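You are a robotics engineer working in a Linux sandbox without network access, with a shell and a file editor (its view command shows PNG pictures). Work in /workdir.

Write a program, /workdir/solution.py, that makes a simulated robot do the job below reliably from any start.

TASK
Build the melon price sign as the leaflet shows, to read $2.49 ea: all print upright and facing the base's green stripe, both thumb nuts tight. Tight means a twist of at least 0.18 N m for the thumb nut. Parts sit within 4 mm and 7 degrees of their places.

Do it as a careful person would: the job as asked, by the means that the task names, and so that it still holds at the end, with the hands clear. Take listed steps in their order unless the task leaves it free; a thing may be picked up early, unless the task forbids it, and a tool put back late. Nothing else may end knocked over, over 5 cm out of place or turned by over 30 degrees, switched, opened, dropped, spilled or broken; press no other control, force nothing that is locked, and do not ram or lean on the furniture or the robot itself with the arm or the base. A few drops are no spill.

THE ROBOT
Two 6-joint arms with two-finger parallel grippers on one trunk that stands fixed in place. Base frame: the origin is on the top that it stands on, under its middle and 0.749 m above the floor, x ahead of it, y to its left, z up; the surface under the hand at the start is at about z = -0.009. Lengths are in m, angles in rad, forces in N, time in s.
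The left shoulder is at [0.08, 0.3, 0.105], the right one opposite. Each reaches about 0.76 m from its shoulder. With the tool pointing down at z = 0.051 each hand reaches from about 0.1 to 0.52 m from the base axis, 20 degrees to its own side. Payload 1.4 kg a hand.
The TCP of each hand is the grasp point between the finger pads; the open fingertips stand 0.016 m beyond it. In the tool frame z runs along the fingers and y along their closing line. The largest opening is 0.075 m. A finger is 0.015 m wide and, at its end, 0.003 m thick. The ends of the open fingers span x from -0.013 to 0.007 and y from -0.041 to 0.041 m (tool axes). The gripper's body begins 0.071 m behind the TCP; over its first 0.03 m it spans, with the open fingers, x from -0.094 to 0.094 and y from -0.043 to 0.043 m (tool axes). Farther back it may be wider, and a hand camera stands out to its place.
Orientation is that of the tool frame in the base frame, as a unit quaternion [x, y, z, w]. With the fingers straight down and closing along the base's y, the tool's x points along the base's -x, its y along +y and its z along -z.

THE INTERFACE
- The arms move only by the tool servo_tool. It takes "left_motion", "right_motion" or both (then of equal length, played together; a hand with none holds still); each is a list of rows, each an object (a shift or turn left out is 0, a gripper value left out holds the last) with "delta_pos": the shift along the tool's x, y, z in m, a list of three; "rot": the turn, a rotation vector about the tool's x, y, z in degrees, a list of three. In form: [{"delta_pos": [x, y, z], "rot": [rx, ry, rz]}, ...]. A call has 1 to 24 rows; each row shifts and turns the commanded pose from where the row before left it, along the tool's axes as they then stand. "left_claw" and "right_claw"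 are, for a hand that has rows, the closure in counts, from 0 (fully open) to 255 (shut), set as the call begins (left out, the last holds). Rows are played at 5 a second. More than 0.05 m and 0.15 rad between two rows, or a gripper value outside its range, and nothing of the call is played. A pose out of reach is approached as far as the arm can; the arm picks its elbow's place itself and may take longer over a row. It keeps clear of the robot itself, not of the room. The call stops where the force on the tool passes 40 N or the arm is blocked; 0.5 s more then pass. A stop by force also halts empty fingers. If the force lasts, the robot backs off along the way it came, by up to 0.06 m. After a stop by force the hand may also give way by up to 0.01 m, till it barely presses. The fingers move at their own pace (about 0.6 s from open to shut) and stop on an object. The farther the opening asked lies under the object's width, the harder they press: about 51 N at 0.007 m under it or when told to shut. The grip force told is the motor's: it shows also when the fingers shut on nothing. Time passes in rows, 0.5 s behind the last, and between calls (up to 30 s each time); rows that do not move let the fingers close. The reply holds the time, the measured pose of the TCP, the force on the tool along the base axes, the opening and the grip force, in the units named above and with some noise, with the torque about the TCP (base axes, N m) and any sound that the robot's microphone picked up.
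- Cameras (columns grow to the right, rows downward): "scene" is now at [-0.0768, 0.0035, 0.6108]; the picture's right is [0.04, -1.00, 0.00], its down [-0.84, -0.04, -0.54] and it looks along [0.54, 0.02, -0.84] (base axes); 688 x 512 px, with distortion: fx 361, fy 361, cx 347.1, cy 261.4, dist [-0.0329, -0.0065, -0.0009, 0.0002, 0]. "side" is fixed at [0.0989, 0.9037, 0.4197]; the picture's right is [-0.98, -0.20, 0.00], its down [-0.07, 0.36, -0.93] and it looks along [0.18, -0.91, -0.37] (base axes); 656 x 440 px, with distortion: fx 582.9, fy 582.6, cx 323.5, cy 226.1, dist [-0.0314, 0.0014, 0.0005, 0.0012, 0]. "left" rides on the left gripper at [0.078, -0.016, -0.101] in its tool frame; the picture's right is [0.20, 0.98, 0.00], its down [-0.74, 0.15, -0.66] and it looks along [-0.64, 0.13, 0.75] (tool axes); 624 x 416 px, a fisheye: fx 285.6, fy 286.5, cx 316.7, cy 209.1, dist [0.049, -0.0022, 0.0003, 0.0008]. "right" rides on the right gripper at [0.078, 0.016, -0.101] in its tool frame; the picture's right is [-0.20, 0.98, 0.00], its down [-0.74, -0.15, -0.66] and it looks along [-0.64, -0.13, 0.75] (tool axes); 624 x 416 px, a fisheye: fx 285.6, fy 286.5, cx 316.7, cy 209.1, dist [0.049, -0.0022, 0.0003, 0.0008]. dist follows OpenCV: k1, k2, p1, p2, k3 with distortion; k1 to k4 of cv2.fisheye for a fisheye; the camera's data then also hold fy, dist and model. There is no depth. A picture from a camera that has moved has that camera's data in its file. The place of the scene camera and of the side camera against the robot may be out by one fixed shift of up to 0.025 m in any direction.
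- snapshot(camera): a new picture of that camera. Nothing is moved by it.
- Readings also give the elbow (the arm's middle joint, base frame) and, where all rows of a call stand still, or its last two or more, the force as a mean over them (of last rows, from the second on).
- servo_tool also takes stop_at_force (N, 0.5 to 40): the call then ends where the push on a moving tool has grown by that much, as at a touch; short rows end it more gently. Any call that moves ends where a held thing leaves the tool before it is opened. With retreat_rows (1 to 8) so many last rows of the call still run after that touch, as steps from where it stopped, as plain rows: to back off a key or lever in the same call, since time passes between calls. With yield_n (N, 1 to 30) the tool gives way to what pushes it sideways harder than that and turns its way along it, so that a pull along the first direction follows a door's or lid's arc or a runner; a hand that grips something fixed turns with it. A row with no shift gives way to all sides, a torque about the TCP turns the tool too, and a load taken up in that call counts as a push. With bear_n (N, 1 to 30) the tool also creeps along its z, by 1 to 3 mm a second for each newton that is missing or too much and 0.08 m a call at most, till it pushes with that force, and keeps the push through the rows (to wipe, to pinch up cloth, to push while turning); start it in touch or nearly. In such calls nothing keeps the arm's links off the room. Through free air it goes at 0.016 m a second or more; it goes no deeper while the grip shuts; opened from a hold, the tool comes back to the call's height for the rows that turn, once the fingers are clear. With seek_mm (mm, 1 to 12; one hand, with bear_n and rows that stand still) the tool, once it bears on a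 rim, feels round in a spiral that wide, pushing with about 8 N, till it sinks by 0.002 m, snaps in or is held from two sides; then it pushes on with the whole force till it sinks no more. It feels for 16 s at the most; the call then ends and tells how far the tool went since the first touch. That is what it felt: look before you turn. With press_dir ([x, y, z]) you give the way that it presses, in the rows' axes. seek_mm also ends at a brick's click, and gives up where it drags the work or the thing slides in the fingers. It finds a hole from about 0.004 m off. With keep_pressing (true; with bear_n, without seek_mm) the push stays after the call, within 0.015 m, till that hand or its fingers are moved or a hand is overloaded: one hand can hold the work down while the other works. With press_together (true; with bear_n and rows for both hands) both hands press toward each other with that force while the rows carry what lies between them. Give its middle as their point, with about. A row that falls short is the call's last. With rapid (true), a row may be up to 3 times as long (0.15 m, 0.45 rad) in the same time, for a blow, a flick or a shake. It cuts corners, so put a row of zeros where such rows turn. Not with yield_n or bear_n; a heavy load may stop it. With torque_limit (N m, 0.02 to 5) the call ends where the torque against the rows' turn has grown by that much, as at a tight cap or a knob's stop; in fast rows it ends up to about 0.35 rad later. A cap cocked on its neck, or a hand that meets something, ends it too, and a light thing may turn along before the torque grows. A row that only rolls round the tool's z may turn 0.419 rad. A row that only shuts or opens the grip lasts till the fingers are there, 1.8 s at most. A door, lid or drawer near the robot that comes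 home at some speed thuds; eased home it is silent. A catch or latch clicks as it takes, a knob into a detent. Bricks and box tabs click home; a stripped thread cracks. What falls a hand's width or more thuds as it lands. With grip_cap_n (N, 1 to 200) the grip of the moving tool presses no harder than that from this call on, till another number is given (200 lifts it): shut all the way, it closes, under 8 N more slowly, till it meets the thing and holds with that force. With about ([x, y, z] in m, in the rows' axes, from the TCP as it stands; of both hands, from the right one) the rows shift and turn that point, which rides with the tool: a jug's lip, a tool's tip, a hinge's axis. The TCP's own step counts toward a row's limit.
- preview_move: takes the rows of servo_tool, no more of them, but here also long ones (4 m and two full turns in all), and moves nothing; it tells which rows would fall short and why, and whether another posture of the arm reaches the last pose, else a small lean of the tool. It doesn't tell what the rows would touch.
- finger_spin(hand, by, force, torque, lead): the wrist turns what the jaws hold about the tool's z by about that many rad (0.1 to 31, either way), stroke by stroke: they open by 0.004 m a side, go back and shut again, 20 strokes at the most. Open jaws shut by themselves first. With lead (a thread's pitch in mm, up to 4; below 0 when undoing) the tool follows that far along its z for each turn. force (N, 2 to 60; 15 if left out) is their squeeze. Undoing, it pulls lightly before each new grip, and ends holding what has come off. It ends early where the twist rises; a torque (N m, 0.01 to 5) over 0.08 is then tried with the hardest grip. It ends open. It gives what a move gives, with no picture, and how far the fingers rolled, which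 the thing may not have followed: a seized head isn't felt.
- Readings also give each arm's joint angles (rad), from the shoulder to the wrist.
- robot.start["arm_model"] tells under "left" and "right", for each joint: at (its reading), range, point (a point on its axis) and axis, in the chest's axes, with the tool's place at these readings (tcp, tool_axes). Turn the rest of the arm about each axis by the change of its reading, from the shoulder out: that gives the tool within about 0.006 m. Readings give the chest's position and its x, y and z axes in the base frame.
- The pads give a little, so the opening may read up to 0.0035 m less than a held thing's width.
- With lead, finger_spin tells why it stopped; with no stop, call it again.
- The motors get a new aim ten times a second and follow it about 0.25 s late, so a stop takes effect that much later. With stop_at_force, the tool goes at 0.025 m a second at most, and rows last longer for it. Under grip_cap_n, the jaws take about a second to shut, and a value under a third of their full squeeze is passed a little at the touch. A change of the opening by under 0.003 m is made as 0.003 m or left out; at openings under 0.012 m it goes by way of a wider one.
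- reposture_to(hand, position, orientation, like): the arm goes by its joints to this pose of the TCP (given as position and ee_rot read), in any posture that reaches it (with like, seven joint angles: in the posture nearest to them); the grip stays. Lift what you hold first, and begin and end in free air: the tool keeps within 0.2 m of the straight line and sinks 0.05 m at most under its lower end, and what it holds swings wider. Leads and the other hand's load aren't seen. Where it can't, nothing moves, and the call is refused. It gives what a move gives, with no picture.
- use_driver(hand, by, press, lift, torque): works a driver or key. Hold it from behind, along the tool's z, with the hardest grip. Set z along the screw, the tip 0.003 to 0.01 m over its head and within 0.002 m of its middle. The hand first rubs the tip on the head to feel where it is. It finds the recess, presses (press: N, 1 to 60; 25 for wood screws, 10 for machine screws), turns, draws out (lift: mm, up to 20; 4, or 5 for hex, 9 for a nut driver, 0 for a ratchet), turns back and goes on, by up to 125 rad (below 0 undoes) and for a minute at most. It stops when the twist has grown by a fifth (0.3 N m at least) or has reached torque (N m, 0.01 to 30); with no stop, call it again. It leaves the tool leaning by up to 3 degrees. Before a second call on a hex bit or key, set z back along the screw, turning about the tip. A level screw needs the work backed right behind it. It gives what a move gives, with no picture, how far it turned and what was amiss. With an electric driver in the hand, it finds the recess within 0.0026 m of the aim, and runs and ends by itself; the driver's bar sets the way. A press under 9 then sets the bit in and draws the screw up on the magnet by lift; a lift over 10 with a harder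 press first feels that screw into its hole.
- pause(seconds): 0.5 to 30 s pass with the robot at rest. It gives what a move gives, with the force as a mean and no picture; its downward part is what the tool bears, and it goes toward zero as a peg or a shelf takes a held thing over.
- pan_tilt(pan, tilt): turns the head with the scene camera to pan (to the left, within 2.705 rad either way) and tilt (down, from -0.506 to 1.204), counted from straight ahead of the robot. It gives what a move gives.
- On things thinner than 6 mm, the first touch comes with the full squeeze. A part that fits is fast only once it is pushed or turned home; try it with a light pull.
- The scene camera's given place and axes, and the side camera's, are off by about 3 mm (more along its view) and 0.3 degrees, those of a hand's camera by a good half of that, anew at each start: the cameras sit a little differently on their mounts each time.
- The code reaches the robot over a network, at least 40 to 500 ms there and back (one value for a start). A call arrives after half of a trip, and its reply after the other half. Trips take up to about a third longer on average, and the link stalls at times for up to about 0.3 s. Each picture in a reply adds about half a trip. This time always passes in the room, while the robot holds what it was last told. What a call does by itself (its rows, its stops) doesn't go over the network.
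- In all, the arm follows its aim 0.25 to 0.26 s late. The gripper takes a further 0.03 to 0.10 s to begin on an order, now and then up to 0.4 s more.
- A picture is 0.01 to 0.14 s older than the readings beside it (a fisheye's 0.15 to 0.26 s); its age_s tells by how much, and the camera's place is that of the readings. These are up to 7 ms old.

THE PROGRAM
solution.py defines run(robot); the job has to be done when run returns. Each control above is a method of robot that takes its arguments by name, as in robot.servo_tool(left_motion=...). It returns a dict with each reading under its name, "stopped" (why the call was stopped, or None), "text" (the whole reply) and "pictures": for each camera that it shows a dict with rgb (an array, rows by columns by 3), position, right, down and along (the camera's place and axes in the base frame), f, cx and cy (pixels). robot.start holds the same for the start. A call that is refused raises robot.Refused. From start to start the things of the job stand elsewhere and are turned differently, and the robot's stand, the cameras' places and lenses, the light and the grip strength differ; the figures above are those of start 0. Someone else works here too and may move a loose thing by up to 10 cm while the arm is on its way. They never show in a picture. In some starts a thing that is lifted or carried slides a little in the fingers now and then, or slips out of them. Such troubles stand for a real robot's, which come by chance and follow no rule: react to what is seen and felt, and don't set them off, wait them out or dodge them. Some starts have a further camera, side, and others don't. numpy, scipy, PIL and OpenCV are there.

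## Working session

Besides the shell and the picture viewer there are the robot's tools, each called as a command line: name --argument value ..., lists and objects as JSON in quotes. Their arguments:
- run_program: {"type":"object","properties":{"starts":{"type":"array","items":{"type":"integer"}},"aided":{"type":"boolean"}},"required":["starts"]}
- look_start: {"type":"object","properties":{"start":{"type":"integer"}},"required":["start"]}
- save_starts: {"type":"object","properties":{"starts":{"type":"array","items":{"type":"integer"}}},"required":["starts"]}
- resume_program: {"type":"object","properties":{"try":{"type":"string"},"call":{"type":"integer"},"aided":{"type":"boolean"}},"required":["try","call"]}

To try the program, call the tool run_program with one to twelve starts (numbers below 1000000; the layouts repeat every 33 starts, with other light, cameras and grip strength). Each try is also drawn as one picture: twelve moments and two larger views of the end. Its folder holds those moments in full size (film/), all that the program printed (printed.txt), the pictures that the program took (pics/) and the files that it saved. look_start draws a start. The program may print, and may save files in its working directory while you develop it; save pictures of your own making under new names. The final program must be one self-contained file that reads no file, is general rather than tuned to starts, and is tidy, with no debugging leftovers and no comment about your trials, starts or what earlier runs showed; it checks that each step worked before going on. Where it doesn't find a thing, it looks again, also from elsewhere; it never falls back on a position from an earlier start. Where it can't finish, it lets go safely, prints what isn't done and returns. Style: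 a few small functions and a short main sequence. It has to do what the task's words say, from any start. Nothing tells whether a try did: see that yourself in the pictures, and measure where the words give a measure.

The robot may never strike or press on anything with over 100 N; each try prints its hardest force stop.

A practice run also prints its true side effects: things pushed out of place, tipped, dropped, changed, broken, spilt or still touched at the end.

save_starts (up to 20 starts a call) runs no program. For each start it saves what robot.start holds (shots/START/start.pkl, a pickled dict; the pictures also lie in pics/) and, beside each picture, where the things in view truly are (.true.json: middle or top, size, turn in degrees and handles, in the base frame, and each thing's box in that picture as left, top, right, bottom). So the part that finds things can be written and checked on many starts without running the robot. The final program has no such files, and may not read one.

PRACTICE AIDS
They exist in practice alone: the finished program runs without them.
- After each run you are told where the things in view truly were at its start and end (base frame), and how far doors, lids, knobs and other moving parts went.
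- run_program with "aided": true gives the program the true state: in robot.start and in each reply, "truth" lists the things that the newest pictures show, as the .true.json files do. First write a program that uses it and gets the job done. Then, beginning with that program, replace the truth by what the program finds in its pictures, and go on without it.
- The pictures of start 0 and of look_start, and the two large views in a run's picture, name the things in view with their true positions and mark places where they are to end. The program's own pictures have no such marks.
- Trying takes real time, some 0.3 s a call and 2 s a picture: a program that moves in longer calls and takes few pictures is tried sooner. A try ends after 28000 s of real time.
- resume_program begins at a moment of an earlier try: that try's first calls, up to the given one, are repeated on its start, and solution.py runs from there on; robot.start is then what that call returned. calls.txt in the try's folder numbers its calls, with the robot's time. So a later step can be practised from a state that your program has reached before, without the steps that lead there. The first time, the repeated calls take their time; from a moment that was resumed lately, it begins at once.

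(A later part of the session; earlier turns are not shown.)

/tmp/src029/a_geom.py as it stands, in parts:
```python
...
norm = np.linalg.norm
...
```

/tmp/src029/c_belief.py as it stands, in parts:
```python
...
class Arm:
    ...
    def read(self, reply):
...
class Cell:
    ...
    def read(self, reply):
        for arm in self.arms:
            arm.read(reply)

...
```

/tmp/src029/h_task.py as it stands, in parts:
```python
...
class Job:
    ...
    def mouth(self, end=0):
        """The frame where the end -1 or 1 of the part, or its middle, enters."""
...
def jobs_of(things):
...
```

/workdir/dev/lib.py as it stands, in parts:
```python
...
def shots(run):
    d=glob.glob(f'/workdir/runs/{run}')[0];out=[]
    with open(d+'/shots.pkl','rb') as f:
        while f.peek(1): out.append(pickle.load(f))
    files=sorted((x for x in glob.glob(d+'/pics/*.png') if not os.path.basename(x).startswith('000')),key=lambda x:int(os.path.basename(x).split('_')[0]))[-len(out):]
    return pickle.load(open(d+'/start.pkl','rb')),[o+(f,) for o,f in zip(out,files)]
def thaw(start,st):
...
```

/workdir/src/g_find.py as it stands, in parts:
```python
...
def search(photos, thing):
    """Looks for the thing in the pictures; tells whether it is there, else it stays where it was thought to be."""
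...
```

View /workdir/view/g.png

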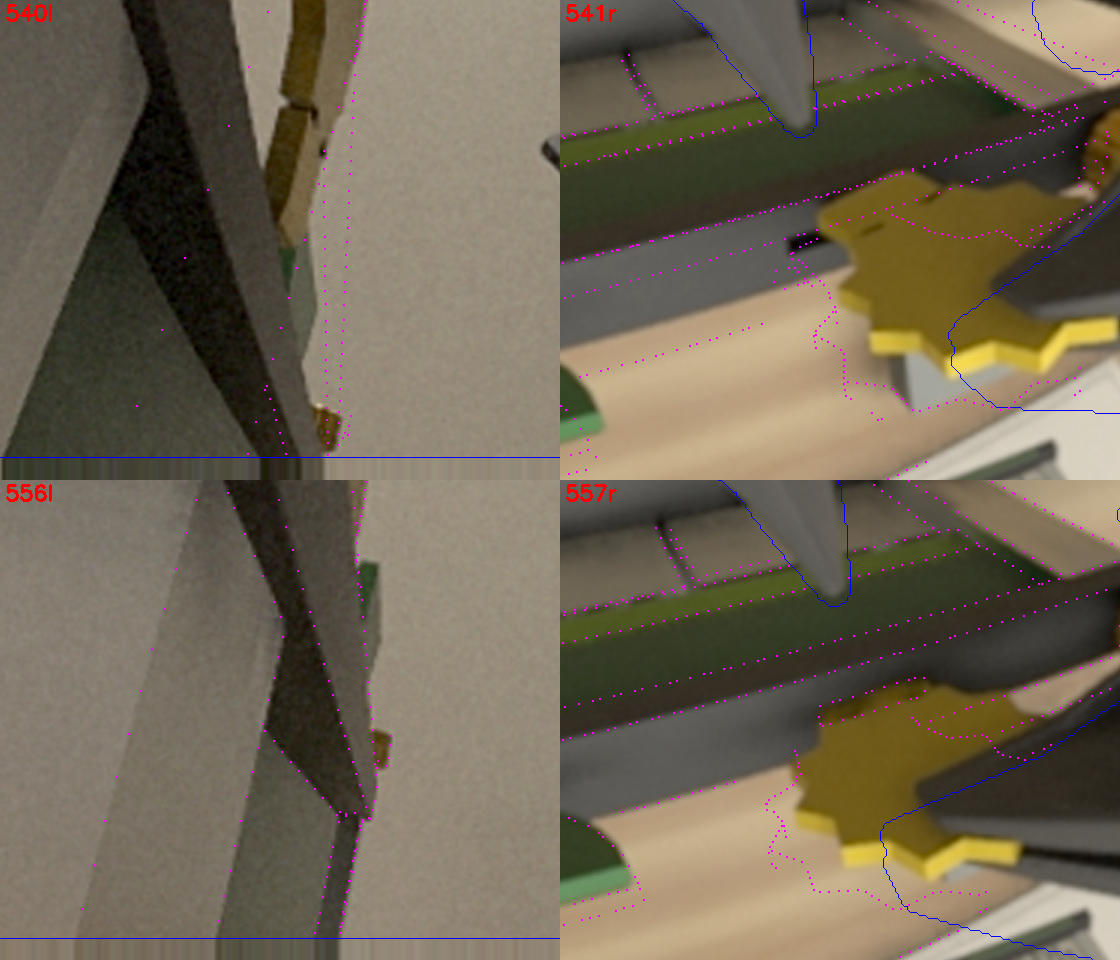

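```bash
cd /workdir && sed -n 80,394p src/g_find.py
```

```text
    best, yaws = np.max(scores, 0), yaws[np.argmax(scores, 0)]
    peaks = (best == cv2.dilate(best, np.ones((15, 15)))) & (best > max(.1, .6 * best.max()))
    return sorted(zip(best[peaks], shift(*GRID[peaks].T) @ turn('z', yaws[peaks])), key=first, reverse=True)[:3]


def tally(photo, thing):
    """How many of the thing's edges and how many samples of its colour a matched picture has, and should have."""
    core = thing.shape.boxes[0]
    colours, seen = photo.colours(thing, core[:3] + np.linspace([-.9, -.8, .7], [.9, .8, .7], 12)[None] * core[3:])
    tinted = likeness(colours, TINTS[thing.shape])[seen] > .1
    return [photo.found[thing], tinted.sum()], [photo.expected[thing], seen.sum()]


def evidence(photos, things):
    """Fits the things to the pictures; returns the share of their edges and colours found, and how much was expected."""
    counts = np.zeros((len(things), 2, 2))
    for photo in photos:
        with photo:
            photo.found, photo.expected = collections.Counter(), collections.Counter()
            photo.match(things)
            if things[0].shape is STRIP:
                photo.match_ends(things[0])
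            counts += [tally(photo, thing) for thing in things]
    found, expected = counts[:, 0], counts[:, 1] + 3
    return (found / expected)[:1 if things[0].shape is BASE else None].mean(0) @ [.8, .2], expected[:, 0].sum()


def has_room(thing):
    """Whether the thing's place is not taken by its twin or, on the table, by anything else."""
    cell, middle = thing.cell, thing.middle()
    if thing.parent is cell.table:
        return Room(cell.arms[0], cell.load_of(thing), []).gaps(middle[None], 0)[0] > 0
    return sum(norm(other.middle() - middle) < .012 for other in cell.things.values() if other.shape is thing.shape) == 1


def choose(photos, thing, guesses, detail=0., least=.6):
    """Puts the thing at the guess (parent, pose, doubt) that the pictures bear out best, if any is good enough.

    With detail, a guess gains by explaining more edges than the others."""
    cell, belief = thing.cell, thing.belief
    before = thing.parent, thing.rest, belief.mean, belief.cov
    outcomes = [(0, before)]
    for guess in guesses:
        thing.attach(*guess)
        share, count = evidence(sorted(photos, key=lambda photo: norm(photo.eye - thing.middle()))[:8], cell.load_of(thing))
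        if share > least and has_room(thing):
            score = share + .04 * (thing.parent is not cell.table) + detail * np.log(count)
            outcomes.append((score, (*guess[:2], belief.mean, belief.cov)))
        belief.mean, belief.cov = before[2:]
    note('choose', thing.name, len(guesses), 100 * np.sort([o[0] for o in outcomes])[::-1][:6])
    thing.parent, thing.rest, belief.mean, belief.cov = max(outcomes, key=first)[1]


def first(items):
    return items[0]


def ground_at(thing, places):
    """Heights over the table of the low things at these places, other than this one."""
    cell, tops = thing.cell, []
    for T, half in cell.solids(cell.load_of(thing)):
        x, y, z = (inv(T) @ cell.table.pose() @ places)[..., :3, 3].T
        tops.append((half[2] - z) * ((abs(x) < half[0]) & (abs(y) < half[1]) & (half[2] - z < .06)))
    return np.max(tops, 0)


def leanings(thing, place, width, depth):
    """Poses in which a slab may lean on what is under it at this place, along or across."""
    steps, slopes, found = np.linspace(-.5, .5, 25), np.linspace(-.8, .8, 161), []
    for axis, size, spots in (('y', width, shift(steps * width)), ('x', depth, shift(0, -steps * depth))):
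        lifts = (ground_at(thing, place @ spots) + np.outer(slopes, steps * size)).max(1)
        k = np.argmin(lifts)
        found += [shift(z=lifts[k]) @ place @ turn(axis, np.arctan(slopes[k]))] * bool(abs(slopes[k]) > .005)
    return found


def charted(photos, thing, height):
    """The chart of the thing's tints, without the known things that look like it."""
    shape, others = thing.shape, [other for other in thing.cell.things.values() if other.root() is not thing]
    alike = [other for other in others if other.shape in TINTS and not other.lost()
             and (LEAFLET in (shape, other.shape) or TINTS[other.shape][0] == TINTS[shape][0])]
    tints = [WHITE] if shape in (TILE, POST) else TINTS[shape]
    return thing.cell.top * chart(photos, tints, height, alike, .35 * thing.fallen)


def standing_places(photos, thing):
    """Guesses at where the thing stands on the table."""
    shape = thing.shape
    width, depth, height = (.42, .04, 0) if shape is LEAFLET else 2 * shape.boxes[0, 3:]
    flips = turn('z', [0] if shape in (BAR, STRIP, NUT) else [0, PI]) @ shift(0, -depth / 2 * (shape is LEAFLET))
    places = [T @ flip for _, T in patches(charted(photos, thing, .7 * height), width, depth)
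              for flip in flips if ground_at(thing, T) < .012]
    return [(thing.cell.table, T, thing.drift(5, 2, T))
            for T in places if shape is not BASE or T[:, 0] @ thing.local()[:, 0] > 0]


def fallen_places(photos, thing):
    """Guesses at where the part lies, on whichever side, on the table or on something else."""
    levels, guesses = [charted(photos, thing, height) for height in (.005, .016, .028)], []
    boxes, table = thing.shape.boxes, thing.cell.table
    for rest in RESTS.get(thing.shape, [FLAT]):
        corners = apply(rest, np.r_[boxes[:, :3] - boxes[:, 3:], boxes[:, :3] + boxes[:, 3:]])
        width, depth, _ = np.ptp(corners, axis=0)
        poses = shift(*-corners.min(0) - [width / 2, depth / 2, 0]) @ rest
        poses = turn('z', [0, PI] if thing.shape in (POST, NUT, MELON, STAR) else [0]) @ poses
        for _, T in sorted((patch for level in levels for patch in patches(level, width, depth)), key=first)[-5:]:
            for askew, ground in enumerate([shift(z=ground_at(thing, T)) @ T] + leanings(thing, T, width, depth)):
                guesses += [(table, pose, thing.drift(5, 2, pose, askew)) for pose in ground @ poses]
    return guesses


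def find_table(photos):
    """Marks the table on the chart; returns the corners of its outline and its four directions."""
    wood = cv2.erode(np.uint8(chart(photos, [WOOD], 0) > .4), None)
    outline = cv2.convexHull(max(cv2.findContours(wood, cv2.RETR_EXTERNAL, cv2.CHAIN_APPROX_SIMPLE)[0], key=cv2.contourArea))
    photos[0].cell.top = cv2.fillConvexPoly(np.zeros_like(wood), outline, 1)
    sides = turn('z', np.radians(np.arange(0, 360, 90) - cv2.minAreaRect(outline)[2]))
    return GRID[outline[:, 0, 1], outline[:, 0, 0]], sides


def raise_walls(cell, corners, sides):
    """The table stands in a corner of the room, with walls behind the leaflet and to its right."""
    back = np.argmax(sides[:, :, 1] @ cell.things['leaflet'].pose()[:, 1])
    for name, side, gap in (('back wall', sides[back], .02), ('side wall', sides[back - 1], .05)):
        Thing(cell, name, WALL, cell.table, side @ shift(0, (corners @ side[:3, 1]).max() + gap), doubt(0, 0))


# ---------------------------------------------------------------- telling front from back

# Each front has an ink, which is a change of colour, and boxes (left, right, low, high): a field, then the print on it.
BLACK_INK, RED_INK, ORANGE_INK, GREEN_INK = (0, 0, -1), (.25, 0, 0), (1.3, 0, 0), (-.7, -.7, 0)
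PRINTS = {BASE: (GREEN_INK, (-120, 120, 2, 22), (-100, 100, 7, 17)),
          TILE: (BLACK_INK, (-16, 16, 3, 65), (-11, 11, 18, 62)),
          'tile $': (BLACK_INK, (-16, 16, 3, 65), (-5, 8, 33, 60)),
          'tile ea': (BLACK_INK, (-16, 16, 3, 65), (-13, 13, 21, 42)),
          STRIP: (BLACK_INK, (-102, 102, 7, 13), (-88, -36, 0, 18), (-18, 88, 0, 18)),
          PANEL: (RED_INK, (-102, 102, 12, 35), (-90, -62, 20, 35)),
          MELON: (RED_INK, (-9, 9, 3, 40), (-9, 9, 19, 40)),
          STAR: (ORANGE_INK, (-17, 17, 21, 56), (-15, 15, 26, 34), (-15, 15, 41, 49))}


def print_of(thing):
    """The ink, a grid (x, z) over the field of the front, and where on it the print is, upright and upside down."""
    ink, (left, right, low, high), *boxes = PRINTS.get(thing.name, PRINTS[thing.shape])
    z, x = np.mgrid[low:high + 1, left:right + 1]
    mask = np.any([(a <= x) & (x <= b) & (c <= z) & (z <= d) for a, b, c, d in boxes], 0)
    return ink, x * MM, z * MM, (mask, mask[::-1, ::-1])


def face_of(thing, side):
    """A grid of points on the front (-1) or the back (1)."""
    _, x, z, _ = print_of(thing)
    return np.stack([-side * x, 0 * x + side * thing.shape.size[1] / 2, z], -1)


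def amounts_of_print(thing, colours, seen):
    """How much more of the ink a face has where the print would be, upright and upside down."""
    ink, x, z, masks = print_of(thing)
    terms = [np.stack([mask, x, z, x * x, np.ones_like(x)], -1)[seen] for mask in masks]
    return [np.linalg.lstsq(A, colours[seen] @ ink, rcond=None)[0][0] for A in terms]


def face_views(arm, thing):
    """Readings from which the arm's camera sees an unread face, as (worth, arm, readings, side)."""
    here, choices = arm.q, viewpoints(arm, thing.middle(), None if arm.other().held() else [])
    eyes = (inv(thing.pose()) @ arm.frames(choices)[-1] @ arm.camera.local())[:, :3, 3]
    detail, views = np.abs(eyes[:, 1]) / norm(eyes, axis=1) ** 2 * np.isin(np.sign(eyes[:, 1]), thing.unread), []
    for k in np.argsort(-detail)[:30]:
        arm.q, side = choices[k], np.sign(eyes[k, 1])
        seen = View(arm).in_sight(thing, face_of(thing, side)[::3, ::3])[1]
        views.append((detail[k] * seen.mean() ** 3, arm, choices[k], side))
    arm.q = here
    return views


def read_face(cell, thing):
    """Looks at an unread face from close by; returns which face, and how much print there is in its two zones."""
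    views = [view for arm in cell.arms if not arm.held() for view in face_views(arm, thing) if view[0] > .3]
    for worth, arm, q, side in sorted(views, key=first, reverse=True)[:6]:
        open_to(arm, .075)
        if arm.other().held() is not thing:
            make_way(arm.other(), [q])
        if reach(arm, q):
            photo = look(arm, thing)
            note('FACE', thing.name, side, worth, photo.share(thing))
            if photo.lacks(thing):
                raise Astray(f'the {thing.name} is not where it was')
            return side, amounts_of_print(thing, *photo.colours(thing, face_of(thing, side)))
    raise Setback(f'no view of the face of the {thing.name}')


def find_front(cell, thing):
    """Tells by the print which way round the thing is. Top and foot of a fallen plate are told by its front only."""
    side, (upright, upside_down) = read_face(cell, thing)
    note('ink', upright, upside_down)
    printed, reversible = max(upright, upside_down) > .08, thing.fallen and thing.shape in (TILE, STRIP, PANEL)
    if printed != (side < 0):
        thing.reverse('z')
    if printed and reversible and upside_down > upright:
        thing.reverse('y')
    thing.unread = (-1,) * (reversible and not printed)


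# ---------------------------------------------------------------- surveying the table

NARROW_VIEWS = [(-.2, -1), (-1.05, -1), (-.5, 0), (.1, 0), (.15, 1)]
WIDE_VIEWS = [(.9, 1), (.55, 0), (.3, -1)]
KIT = [('base', BASE, []),
       ('tile holder', TILE_HOLDER, [(f'tile {sign}', TILE, (54 * (i % 4) - 81, 70 * (i // 4) - 35, 32 * (i // 4) + 6))
                                     for i, sign in enumerate('9 $ 7 2. 5 ea 4 3.'.split())]),
       ('post holder', POST_HOLDER, [('post 1', POST, (-102, 0, 5)), ('post 2', POST, (-42, 0, 5)),
                                     ('star topper', STAR, (28, 0, 15)), ('melon topper', MELON, (110, 0, 15))]),
       ('panel holder', PANEL_HOLDER, [('name panel', PANEL, (0, 25, 4))]),
       ('leaflet', LEAFLET, []), ('origin strip', STRIP, []), ('cross bar', BAR, []), ('nut 1', NUT, []), ('nut 2', NUT, [])]


def calibrate_camera(arm):
    """Places the camera against its own open fingers."""
    photo, fingers = Photo(arm), Frame(arm.cell.belief, arm, np.eye(4), doubt(.2, .2))
    photo.covers, fingers.shape = [], OPEN_FINGERS
    photo.match([fingers], least=.6)


def over_table(arm, q):
    """Whether the hand stays over the table at the readings q; beyond its edges there may be walls."""
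    rows, columns, _ = ((joined(arm.balls(q, .075)[3:])[0] - GRID[0, 0]) / PITCH).astype(int).T
    return arm.cell.top[rows, columns].all()


def survey(cell, views, aside=0.):
    """Takes pictures of the table from above with both hands; a view is (swing of the arm outward, roll of the hand)."""
    photos = []
    park_both(cell)
    for arm in cell.arms:
        s = SIDE[arm.hand]
        if not arm.held():
            open_to(arm, .075)
        for pan, roll in views:
            q = np.array([s * (pan + aside), -.3, 1.45, 1.48, -.15 * s * roll, 1.57 * s * roll])
            if ((pan, roll) in NARROW_VIEWS or over_table(arm, q)) and reach(arm, q):
                photos.append(Photo(arm))
        make_way(arm, [arm.other().q])
    return photos


def list_kit(cell):
    for name, shape, parts in KIT:
        thing = Thing(cell, name, shape, cell.table, AWAY, doubt(0, 0))
        for part_name, part_shape, place in parts:
            Thing(cell, part_name, part_shape, thing, shift(*np.multiply(place, MM)), doubt(.4, .4))
    cell.things['origin strip'].homes = [(cell.things['panel holder'], shift(0, -.025, .008), doubt([2, .4, .3], .4))]


def close_ups(cell, point):
    """Up to four pictures of a place from close by, from different sides."""
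    photos = []
    for arm in [arm for arm in cell.arms if not arm.held()]:
        choices = viewpoints(arm, point, distances=(.16, .3))
        eyes = (arm.frames(choices)[-1] @ arm.camera.local())[:, :3, 3]
        for _ in range(2 * bool(len(choices))):
            apart = np.min([norm(eyes - photo.eye, axis=1) for photo in photos] + [0 * eyes[:, 0] + .15], 0)
            if reach(arm, choices[np.argmax(apart * (eyes - point)[:, 2] / norm(eyes - point, axis=1) ** 2)]):
                photos.append(look(arm))
        make_way(arm, [arm.other().q])
    return photos


def search(photos, thing):
    """Looks for the thing in the pictures; tells whether it is there, else it stays where it was thought to be."""
    cell, last = thing.cell, thing.local()
    stay = [(cell.table, last, thing.drift(5, 2))] * (not thing.lost())
    thing.attach(cell.table, AWAY @ last, doubt(0, 0))
    choose(photos, thing, stay + thing.homes + (fallen_places if thing.fallen else standing_places)(photos, thing))
    if thing.lost():
        thing.attach(cell.table, last, thing.drift(5, 2, last))
        return False
    if thing.fallen and thing.parent is cell.table:
        spot, photos = thing.middle(), photos + close_ups(cell, thing.middle())
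        slides = shift(np.arange(-.06, .061, .01) if thing.shape.size[0] > .1 else np.zeros(1))
        guesses = [(cell.table, T, thing.drift(3, 1, askew=True)) for T in thing.local() @ slides]
        guesses += thing.homes + fallen_places(photos, thing)
        choose(photos, thing, [g for g in guesses if norm((g[0].pose() @ g[1])[:3, 3] - spot) < .12], detail=.25)
    if thing.shape in PRINTS and (thing.fallen or thing.shape is STRIP):
        thing.unread = (-1, 1) * (thing.parent is cell.table or thing.shape is STRIP)
    thing.fallen &= thing.parent is cell.table
    return True


def take_stock(cell, needed, photos=()):
    """Makes sure of where everything is; needed things that aren't found are looked for again from other places."""
    missing = [thing for thing in cell.things.values() if thing.parent is cell.table and thing.shape in TINTS]
    for aside in cell.random.permutation([.1, -.1, -.25]):
        photos = photos or survey(cell, NARROW_VIEWS + WIDE_VIEWS, aside)
        missing = [thing for thing in sorted(missing, key=lambda thing: thing.fallen) if not search(photos, thing)]
        photos, names = (), [thing.name for thing in needed if thing.root() in missing]
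        if not names:
            return
    raise Astray('not found: ' + ', '.join(names))


def explore(cell):
    for arm in cell.arms:
        calibrate_camera(arm)
    for arm in cell.arms:
        arm.drive([np.r_[arm.q[0], .1, 1.2, 1.45, 0, 0], PARK])
    photos = survey(cell, NARROW_VIEWS)
    align_cameras(photos)
    for arm in cell.arms:
        measure_wood(arm, photos)
    find_table(photos)
    photos += survey(cell, WIDE_VIEWS)
    outline = find_table(photos)
    list_kit(cell)
    take_stock(cell, list(cell.things.values()), photos)
    raise_walls(cell, *outline)
```

```bash
cd /workdir/dev && cat > drag.py <<'E'
from lib import *
import re
rows=[]
for d in sorted(glob.glob('/workdir/runs/'+sys.argv[1])):
    run=os.path.basename(d)
    try: start,S=shots(run)
    except Exception: continue
    name=None;pic=0;state=None
    for l in open(d+'/log.txt'):
        m=re.search(r'PLAN (.*) call',l)
        if m: name=m[1];state=None
        m=re.search(r' pic (\d+)',l)
        if m: pic=int(m[1])
        if 'SETBACK' in l or 'SITS' in l: state=None
        m=re.search(r'STEP (\S+)',l)
        if m:
            end=float(m[1])
            if state is None:
                cell=thaw(start,S[pic][1]); job=[j for j in jobs_of(cell.things) if j.part.name==name][0]
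                state=dict(run=run,name=name,pic=pic,a=np.array([job.mouth(e)[:3,3] for e in(-1,1)]),drag=0,astray=0,on=True); rows.append(state)
            state['on']=True
        if state and 'push' in l: state['on']=False
        if state and '..' in l and pic<len(S):
            v=np.array(re.findall(r'-?\d+\.?\d*',l.split('..')[1])[:6],float).reshape(2,3)
            if state['on']:
                a=np.abs(v[int(end>0)]*[.4,1,0]).max() if end else np.abs(v[:,:2]).max()
                state['astray']=max(state['astray'],a)
            cell=thaw(start,S[pic][1]); job=[j for j in jobs_of(cell.things) if j.part.name==name][0]
            state['drag']=max(state['drag'],1000*norm((np.array([job.mouth(e)[:3,3] for e in(-1,1)])-state['a'])[:,:2],axis=1).max())
print(len(rows),np.percentile([r['drag'] for r in rows],[50,90,95]),np.percentile([r['astray'] for r in rows],[50,90,95]))
for r in rows:
    if r['drag']>4.5 or r['astray']>4: print(r['run'],r['name'],r['pic'],'drag %.1f astray %.1f'%(r['drag'],r['astray']))
E
(timeout 560 python drag.py "028*" > /tmp/s28.txt 2>&1 &) ; timeout 560 python drag.py "029*" > /tmp/s29.txt 2>&1; sleep 15; cat /tmp/s28.txt /tmp/s29.txt
```

```text
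172 [0.48 2.32 3.04] [1.3  2.19 2.59]
028_start135 star topper 529 drag 9.4 astray 5.9
028_start136 origin strip 209 drag 5.0 astray 1.0
028_start136 nut 1 347 drag 5.2 astray 4.5
169 [0.56 2.05 2.51] [1.28 2.1  2.5 ]
029_start145 cross bar 365 drag 5.9 astray 3.1
029_start146 melon topper 591 drag 3.4 astray 4.9
029_start146 melon topper 659 drag 2.4 astray 7.3
029_start147 nut 2 445 drag 20.2 astray 5.2
029_start154 melon topper 525 drag 2.0 astray 4.6
```

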